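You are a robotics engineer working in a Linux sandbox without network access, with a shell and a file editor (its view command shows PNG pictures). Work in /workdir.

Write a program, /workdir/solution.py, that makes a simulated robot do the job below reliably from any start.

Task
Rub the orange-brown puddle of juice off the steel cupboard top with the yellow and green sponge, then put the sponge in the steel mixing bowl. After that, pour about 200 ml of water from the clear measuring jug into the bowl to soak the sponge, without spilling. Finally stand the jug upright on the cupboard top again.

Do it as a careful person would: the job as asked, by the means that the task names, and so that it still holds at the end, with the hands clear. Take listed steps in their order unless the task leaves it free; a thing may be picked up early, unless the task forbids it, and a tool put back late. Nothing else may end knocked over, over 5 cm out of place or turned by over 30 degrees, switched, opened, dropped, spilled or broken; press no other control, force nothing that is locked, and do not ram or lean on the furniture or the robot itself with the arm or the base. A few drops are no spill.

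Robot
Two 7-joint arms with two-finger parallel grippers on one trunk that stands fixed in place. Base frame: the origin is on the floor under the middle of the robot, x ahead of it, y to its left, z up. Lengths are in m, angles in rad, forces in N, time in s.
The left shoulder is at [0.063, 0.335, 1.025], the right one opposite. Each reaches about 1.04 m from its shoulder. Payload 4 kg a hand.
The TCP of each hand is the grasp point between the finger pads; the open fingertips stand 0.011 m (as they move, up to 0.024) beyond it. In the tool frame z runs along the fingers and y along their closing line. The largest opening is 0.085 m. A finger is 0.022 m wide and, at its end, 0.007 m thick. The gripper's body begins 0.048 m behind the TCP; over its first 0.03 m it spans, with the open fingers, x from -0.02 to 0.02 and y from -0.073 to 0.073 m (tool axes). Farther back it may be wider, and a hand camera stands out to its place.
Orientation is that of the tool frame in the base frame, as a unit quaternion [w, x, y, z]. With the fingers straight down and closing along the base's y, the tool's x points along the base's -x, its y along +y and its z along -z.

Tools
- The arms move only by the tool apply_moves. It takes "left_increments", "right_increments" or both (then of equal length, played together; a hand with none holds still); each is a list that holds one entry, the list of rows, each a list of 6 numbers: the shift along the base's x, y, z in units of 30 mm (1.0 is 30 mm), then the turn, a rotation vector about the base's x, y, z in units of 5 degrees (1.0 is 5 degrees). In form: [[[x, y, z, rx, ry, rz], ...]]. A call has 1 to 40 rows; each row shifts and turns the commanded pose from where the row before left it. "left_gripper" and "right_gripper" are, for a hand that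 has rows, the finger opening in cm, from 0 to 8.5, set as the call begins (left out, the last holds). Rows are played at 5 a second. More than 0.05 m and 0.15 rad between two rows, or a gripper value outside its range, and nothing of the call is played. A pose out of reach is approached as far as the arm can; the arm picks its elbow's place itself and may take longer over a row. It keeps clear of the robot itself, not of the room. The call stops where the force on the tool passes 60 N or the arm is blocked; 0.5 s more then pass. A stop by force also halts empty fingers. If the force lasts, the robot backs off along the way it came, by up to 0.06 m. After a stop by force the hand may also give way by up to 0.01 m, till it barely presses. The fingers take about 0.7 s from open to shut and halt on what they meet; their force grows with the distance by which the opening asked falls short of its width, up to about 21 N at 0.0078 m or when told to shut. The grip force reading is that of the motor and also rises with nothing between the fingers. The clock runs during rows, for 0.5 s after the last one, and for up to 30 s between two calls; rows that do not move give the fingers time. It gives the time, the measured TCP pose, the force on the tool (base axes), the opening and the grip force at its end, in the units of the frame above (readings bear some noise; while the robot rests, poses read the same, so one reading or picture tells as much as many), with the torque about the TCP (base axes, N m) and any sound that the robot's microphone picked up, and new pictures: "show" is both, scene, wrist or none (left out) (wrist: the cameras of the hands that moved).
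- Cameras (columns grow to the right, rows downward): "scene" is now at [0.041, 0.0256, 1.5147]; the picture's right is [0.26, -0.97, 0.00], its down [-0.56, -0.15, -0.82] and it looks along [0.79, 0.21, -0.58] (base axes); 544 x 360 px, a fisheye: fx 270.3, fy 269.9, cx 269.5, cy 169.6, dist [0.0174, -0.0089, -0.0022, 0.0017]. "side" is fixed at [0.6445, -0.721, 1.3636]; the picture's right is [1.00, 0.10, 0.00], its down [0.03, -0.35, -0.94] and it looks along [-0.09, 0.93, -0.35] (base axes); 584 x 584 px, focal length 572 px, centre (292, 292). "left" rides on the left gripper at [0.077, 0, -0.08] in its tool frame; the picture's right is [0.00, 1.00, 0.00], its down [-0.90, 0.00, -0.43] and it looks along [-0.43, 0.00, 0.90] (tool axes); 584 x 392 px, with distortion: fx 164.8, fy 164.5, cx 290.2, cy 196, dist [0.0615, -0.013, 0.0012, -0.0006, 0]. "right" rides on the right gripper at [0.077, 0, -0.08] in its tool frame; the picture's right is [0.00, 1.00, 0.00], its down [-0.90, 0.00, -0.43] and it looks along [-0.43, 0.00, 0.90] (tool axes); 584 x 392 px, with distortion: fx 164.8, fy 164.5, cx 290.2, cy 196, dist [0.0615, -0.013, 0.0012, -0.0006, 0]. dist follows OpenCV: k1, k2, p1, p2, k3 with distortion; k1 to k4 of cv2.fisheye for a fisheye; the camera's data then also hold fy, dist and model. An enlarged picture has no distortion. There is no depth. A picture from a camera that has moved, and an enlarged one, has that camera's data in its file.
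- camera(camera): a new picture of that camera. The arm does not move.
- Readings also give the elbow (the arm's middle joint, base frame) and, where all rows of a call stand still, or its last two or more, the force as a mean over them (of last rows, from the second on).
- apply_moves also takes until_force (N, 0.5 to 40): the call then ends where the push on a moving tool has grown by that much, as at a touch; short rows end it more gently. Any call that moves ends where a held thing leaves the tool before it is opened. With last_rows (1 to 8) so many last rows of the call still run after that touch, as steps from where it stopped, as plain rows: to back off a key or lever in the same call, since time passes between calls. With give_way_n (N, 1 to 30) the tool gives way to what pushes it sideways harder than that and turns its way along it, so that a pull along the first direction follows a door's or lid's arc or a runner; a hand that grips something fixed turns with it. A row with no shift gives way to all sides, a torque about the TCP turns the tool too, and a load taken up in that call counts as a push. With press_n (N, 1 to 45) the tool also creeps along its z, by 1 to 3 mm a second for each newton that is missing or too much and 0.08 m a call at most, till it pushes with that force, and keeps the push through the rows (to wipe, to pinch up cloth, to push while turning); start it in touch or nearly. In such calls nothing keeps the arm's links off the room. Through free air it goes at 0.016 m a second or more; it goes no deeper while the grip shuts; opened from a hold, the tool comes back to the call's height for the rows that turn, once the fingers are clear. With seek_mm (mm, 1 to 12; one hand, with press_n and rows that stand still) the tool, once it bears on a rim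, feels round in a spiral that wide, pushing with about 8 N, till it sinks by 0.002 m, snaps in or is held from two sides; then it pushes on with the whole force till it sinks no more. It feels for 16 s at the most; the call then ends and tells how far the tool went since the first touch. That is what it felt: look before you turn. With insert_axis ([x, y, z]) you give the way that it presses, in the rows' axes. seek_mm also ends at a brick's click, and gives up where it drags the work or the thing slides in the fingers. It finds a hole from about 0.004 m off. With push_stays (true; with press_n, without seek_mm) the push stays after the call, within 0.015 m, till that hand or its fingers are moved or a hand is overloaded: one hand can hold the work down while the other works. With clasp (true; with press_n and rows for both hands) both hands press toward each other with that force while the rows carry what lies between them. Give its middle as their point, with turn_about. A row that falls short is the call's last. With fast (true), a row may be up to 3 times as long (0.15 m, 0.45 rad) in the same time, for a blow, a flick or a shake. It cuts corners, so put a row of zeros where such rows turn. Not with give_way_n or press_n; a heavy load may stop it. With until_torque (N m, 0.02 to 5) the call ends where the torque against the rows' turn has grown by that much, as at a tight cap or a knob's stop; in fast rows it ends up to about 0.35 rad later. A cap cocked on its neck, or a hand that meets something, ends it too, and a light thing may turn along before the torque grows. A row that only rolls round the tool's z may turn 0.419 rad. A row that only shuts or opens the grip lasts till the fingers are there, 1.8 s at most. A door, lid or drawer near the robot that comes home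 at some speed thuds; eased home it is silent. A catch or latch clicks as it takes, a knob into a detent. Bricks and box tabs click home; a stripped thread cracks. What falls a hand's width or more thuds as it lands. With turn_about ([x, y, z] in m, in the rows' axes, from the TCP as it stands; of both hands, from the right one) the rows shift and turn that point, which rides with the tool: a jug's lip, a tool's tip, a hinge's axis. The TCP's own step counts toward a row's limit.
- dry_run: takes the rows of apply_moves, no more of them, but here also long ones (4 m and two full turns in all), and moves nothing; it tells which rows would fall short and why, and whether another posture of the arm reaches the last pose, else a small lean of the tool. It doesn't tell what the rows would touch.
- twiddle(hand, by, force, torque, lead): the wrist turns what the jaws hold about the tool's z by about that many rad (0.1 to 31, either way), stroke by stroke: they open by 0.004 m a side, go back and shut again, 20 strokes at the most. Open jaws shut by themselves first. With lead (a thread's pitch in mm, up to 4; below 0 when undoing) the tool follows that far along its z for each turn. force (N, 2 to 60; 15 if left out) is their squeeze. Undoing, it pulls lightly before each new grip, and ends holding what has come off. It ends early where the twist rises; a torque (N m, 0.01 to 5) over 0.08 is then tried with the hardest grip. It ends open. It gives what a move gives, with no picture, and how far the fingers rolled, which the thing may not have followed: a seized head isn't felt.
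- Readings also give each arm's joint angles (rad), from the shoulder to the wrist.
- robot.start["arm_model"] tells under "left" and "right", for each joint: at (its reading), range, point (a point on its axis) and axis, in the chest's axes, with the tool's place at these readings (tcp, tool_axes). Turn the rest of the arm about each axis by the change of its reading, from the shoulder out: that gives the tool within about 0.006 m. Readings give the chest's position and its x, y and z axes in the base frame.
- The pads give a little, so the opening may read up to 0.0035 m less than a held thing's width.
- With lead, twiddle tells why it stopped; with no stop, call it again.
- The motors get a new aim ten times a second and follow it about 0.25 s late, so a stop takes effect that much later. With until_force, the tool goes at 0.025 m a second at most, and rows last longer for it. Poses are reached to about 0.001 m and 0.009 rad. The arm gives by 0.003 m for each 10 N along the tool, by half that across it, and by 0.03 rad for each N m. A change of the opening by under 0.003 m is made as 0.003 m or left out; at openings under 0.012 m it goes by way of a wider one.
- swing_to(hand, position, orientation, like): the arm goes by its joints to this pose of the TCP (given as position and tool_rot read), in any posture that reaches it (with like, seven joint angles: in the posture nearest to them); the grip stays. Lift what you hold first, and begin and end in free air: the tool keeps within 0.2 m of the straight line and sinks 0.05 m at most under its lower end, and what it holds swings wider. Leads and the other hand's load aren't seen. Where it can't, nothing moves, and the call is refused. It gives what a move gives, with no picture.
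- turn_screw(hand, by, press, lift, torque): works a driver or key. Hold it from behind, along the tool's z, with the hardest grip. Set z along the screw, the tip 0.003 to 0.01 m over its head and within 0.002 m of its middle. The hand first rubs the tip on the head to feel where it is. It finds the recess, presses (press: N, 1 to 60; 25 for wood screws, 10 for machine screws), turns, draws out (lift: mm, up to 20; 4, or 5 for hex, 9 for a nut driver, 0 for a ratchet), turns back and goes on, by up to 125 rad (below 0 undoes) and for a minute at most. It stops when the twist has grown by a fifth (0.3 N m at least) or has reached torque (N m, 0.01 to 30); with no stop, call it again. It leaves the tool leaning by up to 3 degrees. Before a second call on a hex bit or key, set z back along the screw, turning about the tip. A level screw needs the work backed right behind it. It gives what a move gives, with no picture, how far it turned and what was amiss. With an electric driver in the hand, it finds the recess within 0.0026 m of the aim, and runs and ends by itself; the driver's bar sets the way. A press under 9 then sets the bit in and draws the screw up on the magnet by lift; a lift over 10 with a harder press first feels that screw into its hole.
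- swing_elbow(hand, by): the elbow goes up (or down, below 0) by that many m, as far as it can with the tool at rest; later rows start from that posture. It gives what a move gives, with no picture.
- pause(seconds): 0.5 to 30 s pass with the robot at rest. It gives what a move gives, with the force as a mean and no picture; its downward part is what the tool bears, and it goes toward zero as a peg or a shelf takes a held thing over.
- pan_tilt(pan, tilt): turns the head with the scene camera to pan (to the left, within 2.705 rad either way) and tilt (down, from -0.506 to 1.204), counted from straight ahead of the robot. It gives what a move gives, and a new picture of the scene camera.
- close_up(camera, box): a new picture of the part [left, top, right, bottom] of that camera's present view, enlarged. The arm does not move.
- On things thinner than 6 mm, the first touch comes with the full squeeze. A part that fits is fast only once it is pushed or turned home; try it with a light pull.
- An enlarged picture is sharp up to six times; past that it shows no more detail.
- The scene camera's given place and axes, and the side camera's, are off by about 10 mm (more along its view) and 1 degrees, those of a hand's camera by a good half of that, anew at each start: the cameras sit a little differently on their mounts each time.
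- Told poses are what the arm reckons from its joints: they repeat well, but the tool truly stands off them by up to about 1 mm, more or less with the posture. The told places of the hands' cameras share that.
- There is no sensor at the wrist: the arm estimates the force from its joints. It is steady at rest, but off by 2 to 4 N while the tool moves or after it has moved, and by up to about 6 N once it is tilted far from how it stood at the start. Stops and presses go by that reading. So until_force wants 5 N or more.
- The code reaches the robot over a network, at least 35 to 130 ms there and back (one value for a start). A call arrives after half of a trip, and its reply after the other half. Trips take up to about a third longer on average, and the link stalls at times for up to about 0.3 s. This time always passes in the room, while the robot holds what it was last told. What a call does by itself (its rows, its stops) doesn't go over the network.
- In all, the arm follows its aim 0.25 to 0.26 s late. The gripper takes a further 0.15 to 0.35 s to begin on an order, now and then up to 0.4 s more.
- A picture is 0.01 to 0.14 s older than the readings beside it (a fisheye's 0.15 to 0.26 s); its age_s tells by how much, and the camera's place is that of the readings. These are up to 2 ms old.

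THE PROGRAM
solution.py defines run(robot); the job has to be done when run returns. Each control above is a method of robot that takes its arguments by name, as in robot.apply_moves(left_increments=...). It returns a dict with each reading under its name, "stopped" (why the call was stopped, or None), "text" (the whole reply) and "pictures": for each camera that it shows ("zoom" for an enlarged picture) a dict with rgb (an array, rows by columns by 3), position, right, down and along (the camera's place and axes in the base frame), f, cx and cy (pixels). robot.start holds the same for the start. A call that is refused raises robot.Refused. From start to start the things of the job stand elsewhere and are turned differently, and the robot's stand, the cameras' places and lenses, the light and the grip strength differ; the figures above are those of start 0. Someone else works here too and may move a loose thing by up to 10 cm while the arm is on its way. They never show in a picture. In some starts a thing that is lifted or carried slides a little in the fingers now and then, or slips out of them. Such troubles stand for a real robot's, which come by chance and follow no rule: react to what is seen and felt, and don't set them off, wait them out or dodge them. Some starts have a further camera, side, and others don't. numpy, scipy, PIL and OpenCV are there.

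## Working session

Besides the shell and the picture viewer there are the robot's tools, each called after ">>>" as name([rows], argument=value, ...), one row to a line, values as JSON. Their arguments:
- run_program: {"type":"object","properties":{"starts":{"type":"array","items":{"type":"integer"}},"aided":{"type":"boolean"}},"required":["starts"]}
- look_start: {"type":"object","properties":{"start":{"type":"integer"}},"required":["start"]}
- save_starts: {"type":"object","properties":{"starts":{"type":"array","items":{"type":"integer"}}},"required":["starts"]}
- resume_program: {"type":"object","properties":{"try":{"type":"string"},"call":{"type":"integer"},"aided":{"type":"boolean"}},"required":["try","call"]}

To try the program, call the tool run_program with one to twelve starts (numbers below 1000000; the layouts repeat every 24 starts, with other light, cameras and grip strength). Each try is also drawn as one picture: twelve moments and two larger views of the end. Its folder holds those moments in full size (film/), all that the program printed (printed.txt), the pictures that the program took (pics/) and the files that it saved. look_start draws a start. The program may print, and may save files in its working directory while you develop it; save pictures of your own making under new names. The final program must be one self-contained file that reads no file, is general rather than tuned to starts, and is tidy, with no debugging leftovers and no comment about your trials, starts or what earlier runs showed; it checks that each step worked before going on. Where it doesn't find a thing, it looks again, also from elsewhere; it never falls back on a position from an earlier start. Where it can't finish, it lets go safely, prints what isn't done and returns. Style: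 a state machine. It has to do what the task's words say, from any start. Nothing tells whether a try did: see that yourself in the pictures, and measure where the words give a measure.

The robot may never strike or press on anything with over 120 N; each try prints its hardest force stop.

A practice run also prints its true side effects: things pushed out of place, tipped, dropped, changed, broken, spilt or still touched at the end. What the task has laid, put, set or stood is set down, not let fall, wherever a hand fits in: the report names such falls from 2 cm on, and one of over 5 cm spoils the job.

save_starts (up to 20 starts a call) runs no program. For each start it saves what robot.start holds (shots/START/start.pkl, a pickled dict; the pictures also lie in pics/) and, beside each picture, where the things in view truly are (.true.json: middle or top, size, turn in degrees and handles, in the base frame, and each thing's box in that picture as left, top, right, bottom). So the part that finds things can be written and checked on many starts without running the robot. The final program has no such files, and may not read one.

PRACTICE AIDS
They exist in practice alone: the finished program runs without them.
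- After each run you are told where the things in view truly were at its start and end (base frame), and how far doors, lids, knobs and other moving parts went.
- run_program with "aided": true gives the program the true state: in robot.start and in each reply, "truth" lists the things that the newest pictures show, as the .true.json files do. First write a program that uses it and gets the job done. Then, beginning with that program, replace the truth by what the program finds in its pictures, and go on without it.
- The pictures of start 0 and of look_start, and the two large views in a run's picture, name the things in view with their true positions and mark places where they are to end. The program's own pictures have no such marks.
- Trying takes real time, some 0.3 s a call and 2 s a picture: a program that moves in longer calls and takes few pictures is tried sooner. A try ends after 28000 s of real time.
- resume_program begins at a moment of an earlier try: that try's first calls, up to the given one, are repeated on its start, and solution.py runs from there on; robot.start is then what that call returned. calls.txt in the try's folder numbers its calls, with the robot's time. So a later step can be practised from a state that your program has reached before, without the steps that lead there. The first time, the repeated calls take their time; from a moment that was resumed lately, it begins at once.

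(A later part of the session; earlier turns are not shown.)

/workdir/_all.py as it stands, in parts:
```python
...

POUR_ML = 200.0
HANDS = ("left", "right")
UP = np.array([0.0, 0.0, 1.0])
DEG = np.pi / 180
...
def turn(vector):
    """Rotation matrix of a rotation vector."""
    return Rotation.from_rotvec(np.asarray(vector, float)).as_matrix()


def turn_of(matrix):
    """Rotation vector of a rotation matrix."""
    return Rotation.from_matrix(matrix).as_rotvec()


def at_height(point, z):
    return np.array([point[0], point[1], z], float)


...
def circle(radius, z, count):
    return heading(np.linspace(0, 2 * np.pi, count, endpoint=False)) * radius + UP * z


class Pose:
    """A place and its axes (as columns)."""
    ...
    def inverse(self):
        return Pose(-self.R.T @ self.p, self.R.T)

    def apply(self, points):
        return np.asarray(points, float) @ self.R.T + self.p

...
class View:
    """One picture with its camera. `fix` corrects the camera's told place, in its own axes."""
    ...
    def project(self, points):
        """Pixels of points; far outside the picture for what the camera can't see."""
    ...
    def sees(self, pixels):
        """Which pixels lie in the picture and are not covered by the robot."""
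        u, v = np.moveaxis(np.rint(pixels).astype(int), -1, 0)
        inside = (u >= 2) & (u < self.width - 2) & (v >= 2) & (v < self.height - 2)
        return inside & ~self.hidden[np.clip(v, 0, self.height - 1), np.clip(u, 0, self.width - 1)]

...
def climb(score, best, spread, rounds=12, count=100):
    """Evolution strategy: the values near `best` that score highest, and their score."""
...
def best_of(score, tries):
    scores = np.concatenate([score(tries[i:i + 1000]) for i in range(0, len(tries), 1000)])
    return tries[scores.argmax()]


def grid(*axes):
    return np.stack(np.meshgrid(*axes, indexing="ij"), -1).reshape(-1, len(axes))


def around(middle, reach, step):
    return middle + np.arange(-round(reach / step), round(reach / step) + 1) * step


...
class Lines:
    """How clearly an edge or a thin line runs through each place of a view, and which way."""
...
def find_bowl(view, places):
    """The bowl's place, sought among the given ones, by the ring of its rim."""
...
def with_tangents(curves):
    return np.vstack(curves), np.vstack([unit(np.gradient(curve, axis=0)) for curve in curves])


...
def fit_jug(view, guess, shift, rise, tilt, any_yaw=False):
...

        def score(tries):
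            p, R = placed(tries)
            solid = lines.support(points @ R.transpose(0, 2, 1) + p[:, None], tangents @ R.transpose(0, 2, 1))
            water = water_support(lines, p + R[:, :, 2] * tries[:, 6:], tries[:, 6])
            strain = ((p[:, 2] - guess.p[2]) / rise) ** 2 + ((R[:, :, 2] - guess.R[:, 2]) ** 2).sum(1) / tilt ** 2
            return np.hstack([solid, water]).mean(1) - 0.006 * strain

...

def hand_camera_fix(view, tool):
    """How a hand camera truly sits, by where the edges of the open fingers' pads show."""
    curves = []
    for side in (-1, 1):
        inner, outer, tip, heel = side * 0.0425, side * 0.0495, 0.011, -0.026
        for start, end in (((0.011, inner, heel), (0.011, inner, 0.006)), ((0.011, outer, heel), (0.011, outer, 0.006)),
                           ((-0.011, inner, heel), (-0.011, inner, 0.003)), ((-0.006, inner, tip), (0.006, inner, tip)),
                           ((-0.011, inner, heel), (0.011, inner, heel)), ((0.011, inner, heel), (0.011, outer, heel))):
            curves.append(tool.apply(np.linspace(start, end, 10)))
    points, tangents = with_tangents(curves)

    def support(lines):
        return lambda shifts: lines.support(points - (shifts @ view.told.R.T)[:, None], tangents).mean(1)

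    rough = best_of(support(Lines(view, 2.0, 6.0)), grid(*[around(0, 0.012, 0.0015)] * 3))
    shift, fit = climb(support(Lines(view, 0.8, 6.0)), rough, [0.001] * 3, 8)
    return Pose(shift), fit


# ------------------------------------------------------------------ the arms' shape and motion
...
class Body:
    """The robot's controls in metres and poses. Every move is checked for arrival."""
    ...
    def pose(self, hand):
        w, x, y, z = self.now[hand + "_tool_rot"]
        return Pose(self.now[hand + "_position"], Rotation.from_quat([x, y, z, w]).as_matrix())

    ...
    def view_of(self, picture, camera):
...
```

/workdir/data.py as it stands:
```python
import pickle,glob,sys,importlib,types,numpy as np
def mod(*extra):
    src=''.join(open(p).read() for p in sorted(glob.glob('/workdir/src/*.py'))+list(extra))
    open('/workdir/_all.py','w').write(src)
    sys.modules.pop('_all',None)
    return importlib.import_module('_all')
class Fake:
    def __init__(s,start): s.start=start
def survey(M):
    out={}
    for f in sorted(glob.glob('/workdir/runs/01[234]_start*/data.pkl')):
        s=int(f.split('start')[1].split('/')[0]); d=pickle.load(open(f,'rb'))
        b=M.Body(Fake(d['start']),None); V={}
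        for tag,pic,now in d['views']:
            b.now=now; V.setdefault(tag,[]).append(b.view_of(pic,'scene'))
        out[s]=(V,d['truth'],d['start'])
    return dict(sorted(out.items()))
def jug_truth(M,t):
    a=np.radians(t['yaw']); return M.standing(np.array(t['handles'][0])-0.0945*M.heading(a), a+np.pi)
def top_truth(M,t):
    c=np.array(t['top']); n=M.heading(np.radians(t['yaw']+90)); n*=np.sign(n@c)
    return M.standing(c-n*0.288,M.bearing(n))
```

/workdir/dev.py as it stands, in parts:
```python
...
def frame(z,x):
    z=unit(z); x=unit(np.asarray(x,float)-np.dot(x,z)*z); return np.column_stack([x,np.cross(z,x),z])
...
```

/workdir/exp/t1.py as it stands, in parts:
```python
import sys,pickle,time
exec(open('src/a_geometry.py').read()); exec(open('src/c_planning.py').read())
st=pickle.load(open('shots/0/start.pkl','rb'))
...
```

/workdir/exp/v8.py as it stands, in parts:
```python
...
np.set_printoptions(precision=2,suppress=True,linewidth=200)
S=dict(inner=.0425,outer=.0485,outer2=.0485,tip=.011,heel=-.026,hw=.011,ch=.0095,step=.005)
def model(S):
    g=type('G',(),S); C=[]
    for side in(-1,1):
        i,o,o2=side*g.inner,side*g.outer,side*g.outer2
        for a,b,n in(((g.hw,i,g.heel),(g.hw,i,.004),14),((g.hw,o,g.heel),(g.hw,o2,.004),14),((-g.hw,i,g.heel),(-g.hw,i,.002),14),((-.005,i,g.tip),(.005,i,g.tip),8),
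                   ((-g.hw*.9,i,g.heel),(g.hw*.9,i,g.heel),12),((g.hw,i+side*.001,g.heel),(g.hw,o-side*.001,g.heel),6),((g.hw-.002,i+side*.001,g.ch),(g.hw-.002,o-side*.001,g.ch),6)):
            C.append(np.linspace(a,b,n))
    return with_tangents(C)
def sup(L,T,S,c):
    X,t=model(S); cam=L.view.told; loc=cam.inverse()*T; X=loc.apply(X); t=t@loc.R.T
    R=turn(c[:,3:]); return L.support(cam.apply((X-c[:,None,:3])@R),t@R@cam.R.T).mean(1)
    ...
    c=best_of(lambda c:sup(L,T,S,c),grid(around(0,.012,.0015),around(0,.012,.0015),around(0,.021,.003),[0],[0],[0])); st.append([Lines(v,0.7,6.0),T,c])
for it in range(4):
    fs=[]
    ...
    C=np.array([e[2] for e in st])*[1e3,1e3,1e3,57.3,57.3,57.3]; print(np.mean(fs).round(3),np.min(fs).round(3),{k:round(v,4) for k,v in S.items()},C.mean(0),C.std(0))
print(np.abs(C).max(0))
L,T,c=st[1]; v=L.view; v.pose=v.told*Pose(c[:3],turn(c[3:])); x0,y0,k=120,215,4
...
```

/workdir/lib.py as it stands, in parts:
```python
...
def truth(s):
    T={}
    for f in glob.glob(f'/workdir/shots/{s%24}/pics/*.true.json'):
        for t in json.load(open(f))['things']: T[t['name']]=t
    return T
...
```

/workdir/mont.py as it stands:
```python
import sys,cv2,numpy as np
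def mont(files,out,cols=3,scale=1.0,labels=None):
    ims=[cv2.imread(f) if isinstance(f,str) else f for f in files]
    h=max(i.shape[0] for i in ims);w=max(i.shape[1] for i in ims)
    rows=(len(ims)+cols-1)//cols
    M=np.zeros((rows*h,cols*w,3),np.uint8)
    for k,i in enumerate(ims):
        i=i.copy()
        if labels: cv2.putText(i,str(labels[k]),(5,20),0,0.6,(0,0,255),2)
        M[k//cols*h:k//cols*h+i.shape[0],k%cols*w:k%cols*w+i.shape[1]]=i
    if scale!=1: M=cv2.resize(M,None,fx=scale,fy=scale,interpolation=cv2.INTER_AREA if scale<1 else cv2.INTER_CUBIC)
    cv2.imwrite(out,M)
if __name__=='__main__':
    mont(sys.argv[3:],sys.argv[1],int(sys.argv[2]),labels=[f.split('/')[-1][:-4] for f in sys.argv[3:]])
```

View /workdir/v/m.png

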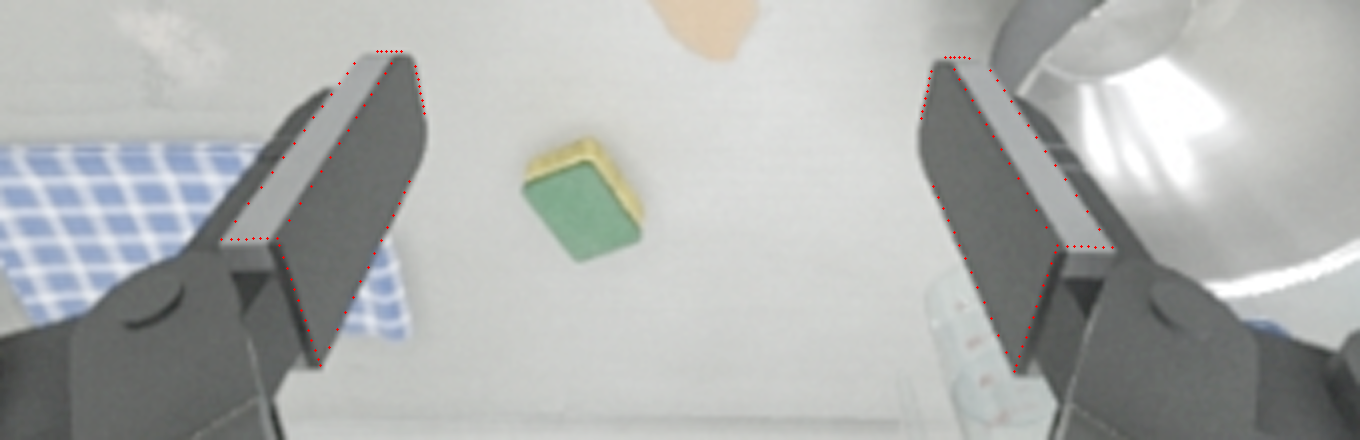

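```bash
cd /workdir && python3 - <<'EOF'
s=open('exp/v8.py').read()
a=s.index('for it in range(4)'); b=s.index('print(np.abs(C)')
s=s[:a]+'''for it in range(7):
    fs=[]
    for e in st:
        e[2],f=climb(lambda c:sup(e[0],e[1],S,c)-0.002*((c[:,3:]/(.5*DEG))**2).sum(1),e[2],[.0005,.0005,.001,.004,.004,.006],12); fs.append(f)
    C=np.array([e[2] for e in st])*[1e3,1e3,1e3,57.3,57.3,57.3]; print(np.mean(fs).round(3),np.min(fs).round(3),{k:round(v,4) for k,v in S.items()},C.mean(0),C.std(0))
    if it==6: break
    m=C.mean(0)[3]/57.3
    for e in st:
        c=e[2].copy(); c[3]-=m; e[2],f=climb(lambda c:sup(e[0],e[1],S,c),c,[.0005,.001,.001,0,0,0],8)
    for n in('outer','outer2','heel','ch','hw','tip','heel2','hw2'):
        c=S[n]+.0001*np.arange(-4,5); S[n]=float(c[np.argmax([np.mean([sup(L,T,{**S,n:x},c0[None])[0] for L,T,c0 in st]) for x in c])])
E=[]
for i,(L,T,c) in enumerate(st):
    tr=lib.truth(i//2); v=L.view
    if 'steel cupboard top' not in tr: continue
    top=data.top_truth(M,tr['steel cupboard top']); B=np.array(tr['steel mixing bowl']['centre']); row=[]
    for fix in(Pose([0,0,0]),Pose(c[:3],turn(c[3:]))):
        v.pose=v.told*fix; v.hidden=v.grey<70
        b,f,seen=find_bowl(v,grid(around(B[0],.03,.004),around(B[1],.03,.004))); row+=list((b-B)[:2]*1000)
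    if seen>.6 and f>.4: E.append(row+[f])
E=np.array(E); print(len(E),E.mean(0),E.std(0))
'''
s=s.replace("step=.005","heel2=-.026,hw2=.011").replace("((-g.hw,i,g.heel),(-g.hw,i,.002),14)","((-g.hw2,i,g.heel),(-g.hw2,i,.002),14)").replace("((-g.hw*.9,i,g.heel),(g.hw*.9,i,g.heel),12)","((-g.hw*.9,i,g.heel2),(g.hw*.9,i,g.heel2),12)")
open('exp/v8.py','w').write(s)
EOF
python3 exp/v8.py
```

```text
0.743 0.686 {'inner': 0.0425, 'outer': 0.0485, 'outer2': 0.0485, 'tip': 0.011, 'heel': -0.026, 'hw': 0.011, 'ch': 0.0095, 'heel2': -0.026, 'hw2': 0.011} [-0.33 -0.23  1.52 -0.64  0.06 -0.02] [3.13 3.61 6.13 0.22 0.2  0.31]
0.765 0.709 {'inner': 0.0425, 'outer': 0.0481, 'outer2': 0.0482, 'tip': 0.0109, 'heel': -0.0264, 'hw': 0.0112, 'ch': 0.0096, 'heel2': -0.0258, 'hw2': 0.0114} [-0.33  0.25  1.53 -0.37  0.06 -0.03] [3.07 3.55 6.1  0.24 0.21 0.3 ]
0.781 0.724 {'inner': 0.0425, 'outer': 0.0479, 'outer2': 0.048, 'tip': 0.0111, 'heel': -0.0268, 'hw': 0.0113, 'ch': 0.0096, 'heel2': -0.0256, 'hw2': 0.0117} [-0.34  0.81  1.51 -0.04  0.07 -0.02] [3.05 3.55 6.05 0.22 0.22 0.31]
0.788 0.728 {'inner': 0.0425, 'outer': 0.0477, 'outer2': 0.0478, 'tip': 0.0113, 'heel': -0.0269, 'hw': 0.0114, 'ch': 0.0095, 'heel2': -0.0255, 'hw2': 0.0119} [-0.37  0.94  1.57  0.03  0.08 -0.03] [3.04 3.51 6.04 0.23 0.22 0.31]
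0.791 0.73 {'inner': 0.0425, 'outer': 0.0476, 'outer2': 0.0477, 'tip': 0.0113, 'heel': -0.0269, 'hw': 0.0114, 'ch': 0.0094, 'heel2': -0.0254, 'hw2': 0.0119} [-0.37  1.    1.66  0.04  0.08 -0.03] [3.02 3.53 6.04 0.23 0.23 0.31]
0.794 0.732 {'inner': 0.0425, 'outer': 0.0476, 'outer2': 0.0476, 'tip': 0.0114, 'heel': -0.0269, 'hw': 0.0114, 'ch': 0.0093, 'heel2': -0.0253, 'hw2': 0.012} [-0.38  0.96  1.78  0.    0.08 -0.04] [3.03 3.49 6.03 0.25 0.23 0.31]
0.795 0.733 {'inner': 0.0425, 'outer': 0.0476, 'outer2': 0.0475, 'tip': 0.0115, 'heel': -0.0269, 'hw': 0.0114, 'ch': 0.0093, 'heel2': -0.0252, 'hw2': 0.012} [-0.38  0.98  1.85  0.01  0.08 -0.04] [3.   3.47 6.03 0.25 0.23 0.31]
35 [-6.22 -2.16 -7.62 -2.12  0.63] [9.19 6.41 4.09 3.01 0.05]
```

```bash
cd /workdir && python3 - <<'EOF'
s=open('src/b_vision2.py').read()
s=s[:s.index('def hand_camera_fix')]+'''def hand_camera_fix(view, tool):
    """How a hand camera truly sits, by where the edges of the open fingers' pads show. None if unclear."""
    to_camera = view.told.inverse() * tool
    points, tangents = with_tangents([to_camera.apply(np.linspace(start, end, 10) * [1, side, 1] / 1000)
                                      for start, end in PAD_EDGES for side in (-1, 1)])

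    def support(lines):
        def score(tries):
            axes = turn(tries[:, 3:]).swapaxes(1, 2)
            back = (view.told.R @ axes).swapaxes(1, 2)
            fit = lines.support((points - tries[:, None, :3]) @ back + view.pose.p, tangents @ back).mean(1)
            return fit - 0.002 * ((tries[:, 3:] / (0.5 * DEG)) ** 2).sum(1)
        return score

    across, along = around(0, 0.0135, 0.0015), around(0, 0.024, 0.003)
    rough = best_of(support(Lines(view, 2.0, 6.0)), grid(across, across, along, [0], [0], [0]))
    best, fit = climb(support(Lines(view, 0.7, 6.0)), rough, [0.0007, 0.0007, 0.0015, 0.004, 0.004, 0.006], 20)
    return Pose(best[:3], turn(best[3:])) if fit > 0.55 else None
'''
s=s.replace('''        def score(tries):
            axes = turn(tries[:, 3:]).swapaxes(1, 2)
            back = (view.told.R @ axes).swapaxes(1, 2)
''','''        def score(tries):
            back = turn(tries[:, 3:]) @ view.told.R.T
''')
open('src/b_vision2.py','w').write(s)
s=open('src/a_geometry.py').read()
s=s.replace("POUR_ML =",'''# The edges of an open finger's pad that its hand's camera sees, in mm in the tool frame.
PAD_EDGES = [((11.4, 42.5, -26.9), (11.4, 42.5, 4)), ((11.4, 47.7, -26.9), (11.4, 47.7, 4)),
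             ((-11.9, 42.5, -26.9), (-11.9, 42.5, 2)), ((-5, 42.5, 11.3), (5, 42.5, 11.3)),
             ((-10, 42.5, -25.5), (10, 42.5, -25.5)), ((11.4, 43.5, -26.9), (11.4, 46.7, -26.9)),
             ((9.4, 43.5, 9.5), (9.4, 46.7, 9.5))]

POUR_ML =''')
open('src/a_geometry.py','w').write(s)
EOF
cat > exp/v9.py <<'EOF'
import sys,time; sys.path.insert(0,'/workdir')
import data,cv2,numpy as np,lib
M=data.mod()
from _all import *
np.set_printoptions(precision=1,suppress=True,linewidth=200)
Ls=[];F=[]
for s in range(24):
  tr=lib.truth(s)
  for h in HANDS:
    d=lib.start(s); b=M.Body(data.Fake(d),None); v=View(d['pictures'][h],h); t0=time.time(); fix=hand_camera_fix(v,b.pose(h)); F.append(np.r_[fix.p*1e3,turn_of(fix.R)/DEG,time.time()-t0]); b.camera_fix[h]=fix
    v=b.view_of(d['pictures'][h],h); Ls.append((Lines(v,0.8,4),at_height(tr['steel mixing bowl']['centre'],0.9)))
print(np.mean(F,0),np.std(F,0))
rs=np.arange(0.112,0.136,0.002); zs=np.arange(0.110,0.134,0.002); print('   ',rs*1000)
for z in zs:
    print(round(z*1000),np.array([np.mean([L.support(B+circle(r,z,72),np.cross(UP,circle(1,0,72))).mean() for L,B in Ls]) for r in rs])*100)
EOF
python3 exp/v9.py
```

```text
[-0.3  0.8  1.6 -0.   0.1 -0.   0.3] [3.  3.5 6.  0.3 0.2 0.3 0. ]
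    [112. 114. 116. 118. 120. 122. 124. 126. 128. 130. 132. 134. 136.]
110 [14.  16.5 18.8 20.7 21.9 22.3 22.2 22.4 22.9 22.8 22.1 20.6 18.7]
112 [12.3 15.  18.6 22.1 25.  26.8 27.5 27.1 26.1 24.8 22.9 20.4 17.8]
114 [10.9 13.6 18.  23.2 28.  31.4 32.9 32.  29.1 25.6 22.4 19.3 16.5]
116 [10.4 13.  17.9 24.3 30.6 35.3 37.  35.5 31.4 26.2 21.6 18.1 15.4]
118 [11.1 13.6 18.2 25.1 32.  37.  38.5 37.  32.8 26.9 21.4 17.4 14.9]
120 [12.8 15.2 19.2 25.3 32.  36.3 37.4 36.  32.7 27.8 22.5 18.  14.9]
122 [15.2 17.4 20.3 24.9 30.2 33.6 34.5 33.5 31.7 28.5 24.  19.  14.8]
124 [17.2 19.2 20.9 23.6 27.1 30.  31.1 30.9 29.8 27.8 24.4 19.7 14.8]
126 [18.4 19.8 20.7 21.9 24.  26.3 27.8 28.2 27.2 25.4 22.9 19.2 14.6]
128 [18.4 19.2 19.7 20.5 21.7 23.3 24.5 24.7 23.8 21.9 19.6 17.1 14.2]
130 [17.6 18.3 18.7 19.3 20.1 20.6 21.  20.8 19.9 18.1 16.  14.3 13.1]
132 [16.8 17.2 17.6 17.6 17.8 17.7 17.4 17.1 16.3 14.7 13.1 12.  11.6]
134 [16.  15.8 15.7 15.4 14.9 14.5 14.2 14.  13.4 12.4 11.2 10.4 10.1]
```

```bash
cd /workdir && cat >> exp/v9.py <<'EOF'
print()
ring=circle(1,0,72); tg=np.cross(UP,ring)
good=[(L,B) for L,B in Ls if L.view.sees(L.view.project(B+circle(.125,.12,36))).mean()>.6]
for z in(.115,.119,.123):
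  for r1,r2 in((.128,.121),(.128,.123),(.126,.120),(.130,.124),(.127,.127),(.123,.123)):
    X=np.vstack([circle(r1,z,72),circle(r2,z,72)]); T=np.vstack([tg,tg]); E=[]
    for L,B in good:
        p,f=climb(lambda c:L.support(np.insert(c,2,.9,1)[:,None]+X,T).mean(1),B[:2],[.005,.005],7,42); E.append(np.r_[(p-B[:2])*1000,f*100])
    print(z,r1,r2,np.mean(E,0),np.std(E,0))
EOF
python3 exp/v9.py | tail -18
```

```text
0.115 0.128 0.121 [ 2.4  3.  49.1] [1.9 5.1 7. ]
0.115 0.128 0.123 [ 3.4  2.6 52.8] [2.2 4.  7.3]
0.115 0.126 0.12 [ 1.7  2.2 50.4] [2.3 5.5 6.6]
0.115 0.13 0.124 [ 4.1  3.4 49.5] [2.5 3.5 6.7]
0.115 0.127 0.127 [ 4.   2.8 55.8] [2.7 3.7 6.6]
0.115 0.123 0.123 [ 1.9  1.7 57. ] [2.4 5.1 7.7]
0.119 0.128 0.121 [-0.9  0.6 48.4] [2.2 2.5 7. ]
0.119 0.128 0.123 [-0.2  0.1 50.8] [2.7 3.2 6.5]
0.119 0.126 0.12 [-1.8 -0.5 51. ] [2.2 3.1 7.3]
0.119 0.13 0.124 [ 0.3  1.4 47.2] [3.1 2.7 5.7]
0.119 0.127 0.127 [ 0.8  0.5 52.6] [3.  3.6 5.7]
0.119 0.123 0.123 [-1.6 -1.  57.9] [2.6 3.1 7.7]
0.123 0.128 0.121 [-4.4 -1.6 46.9] [3.2 3.2 6.2]
0.123 0.128 0.123 [-3.5 -1.9 47.9] [3.4 4.8 5.5]
0.123 0.126 0.12 [-5.1 -3.1 50. ] [2.9 3.6 7.1]
0.123 0.13 0.124 [-3.3 -0.3 45. ] [4.1 4.3 4.9]
0.123 0.127 0.127 [-2.9 -0.4 49. ] [4.2 4.9 5.2]
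0.123 0.123 0.123 [-5.3 -3.5 56.7] [2.9 4.1 6.9]
```

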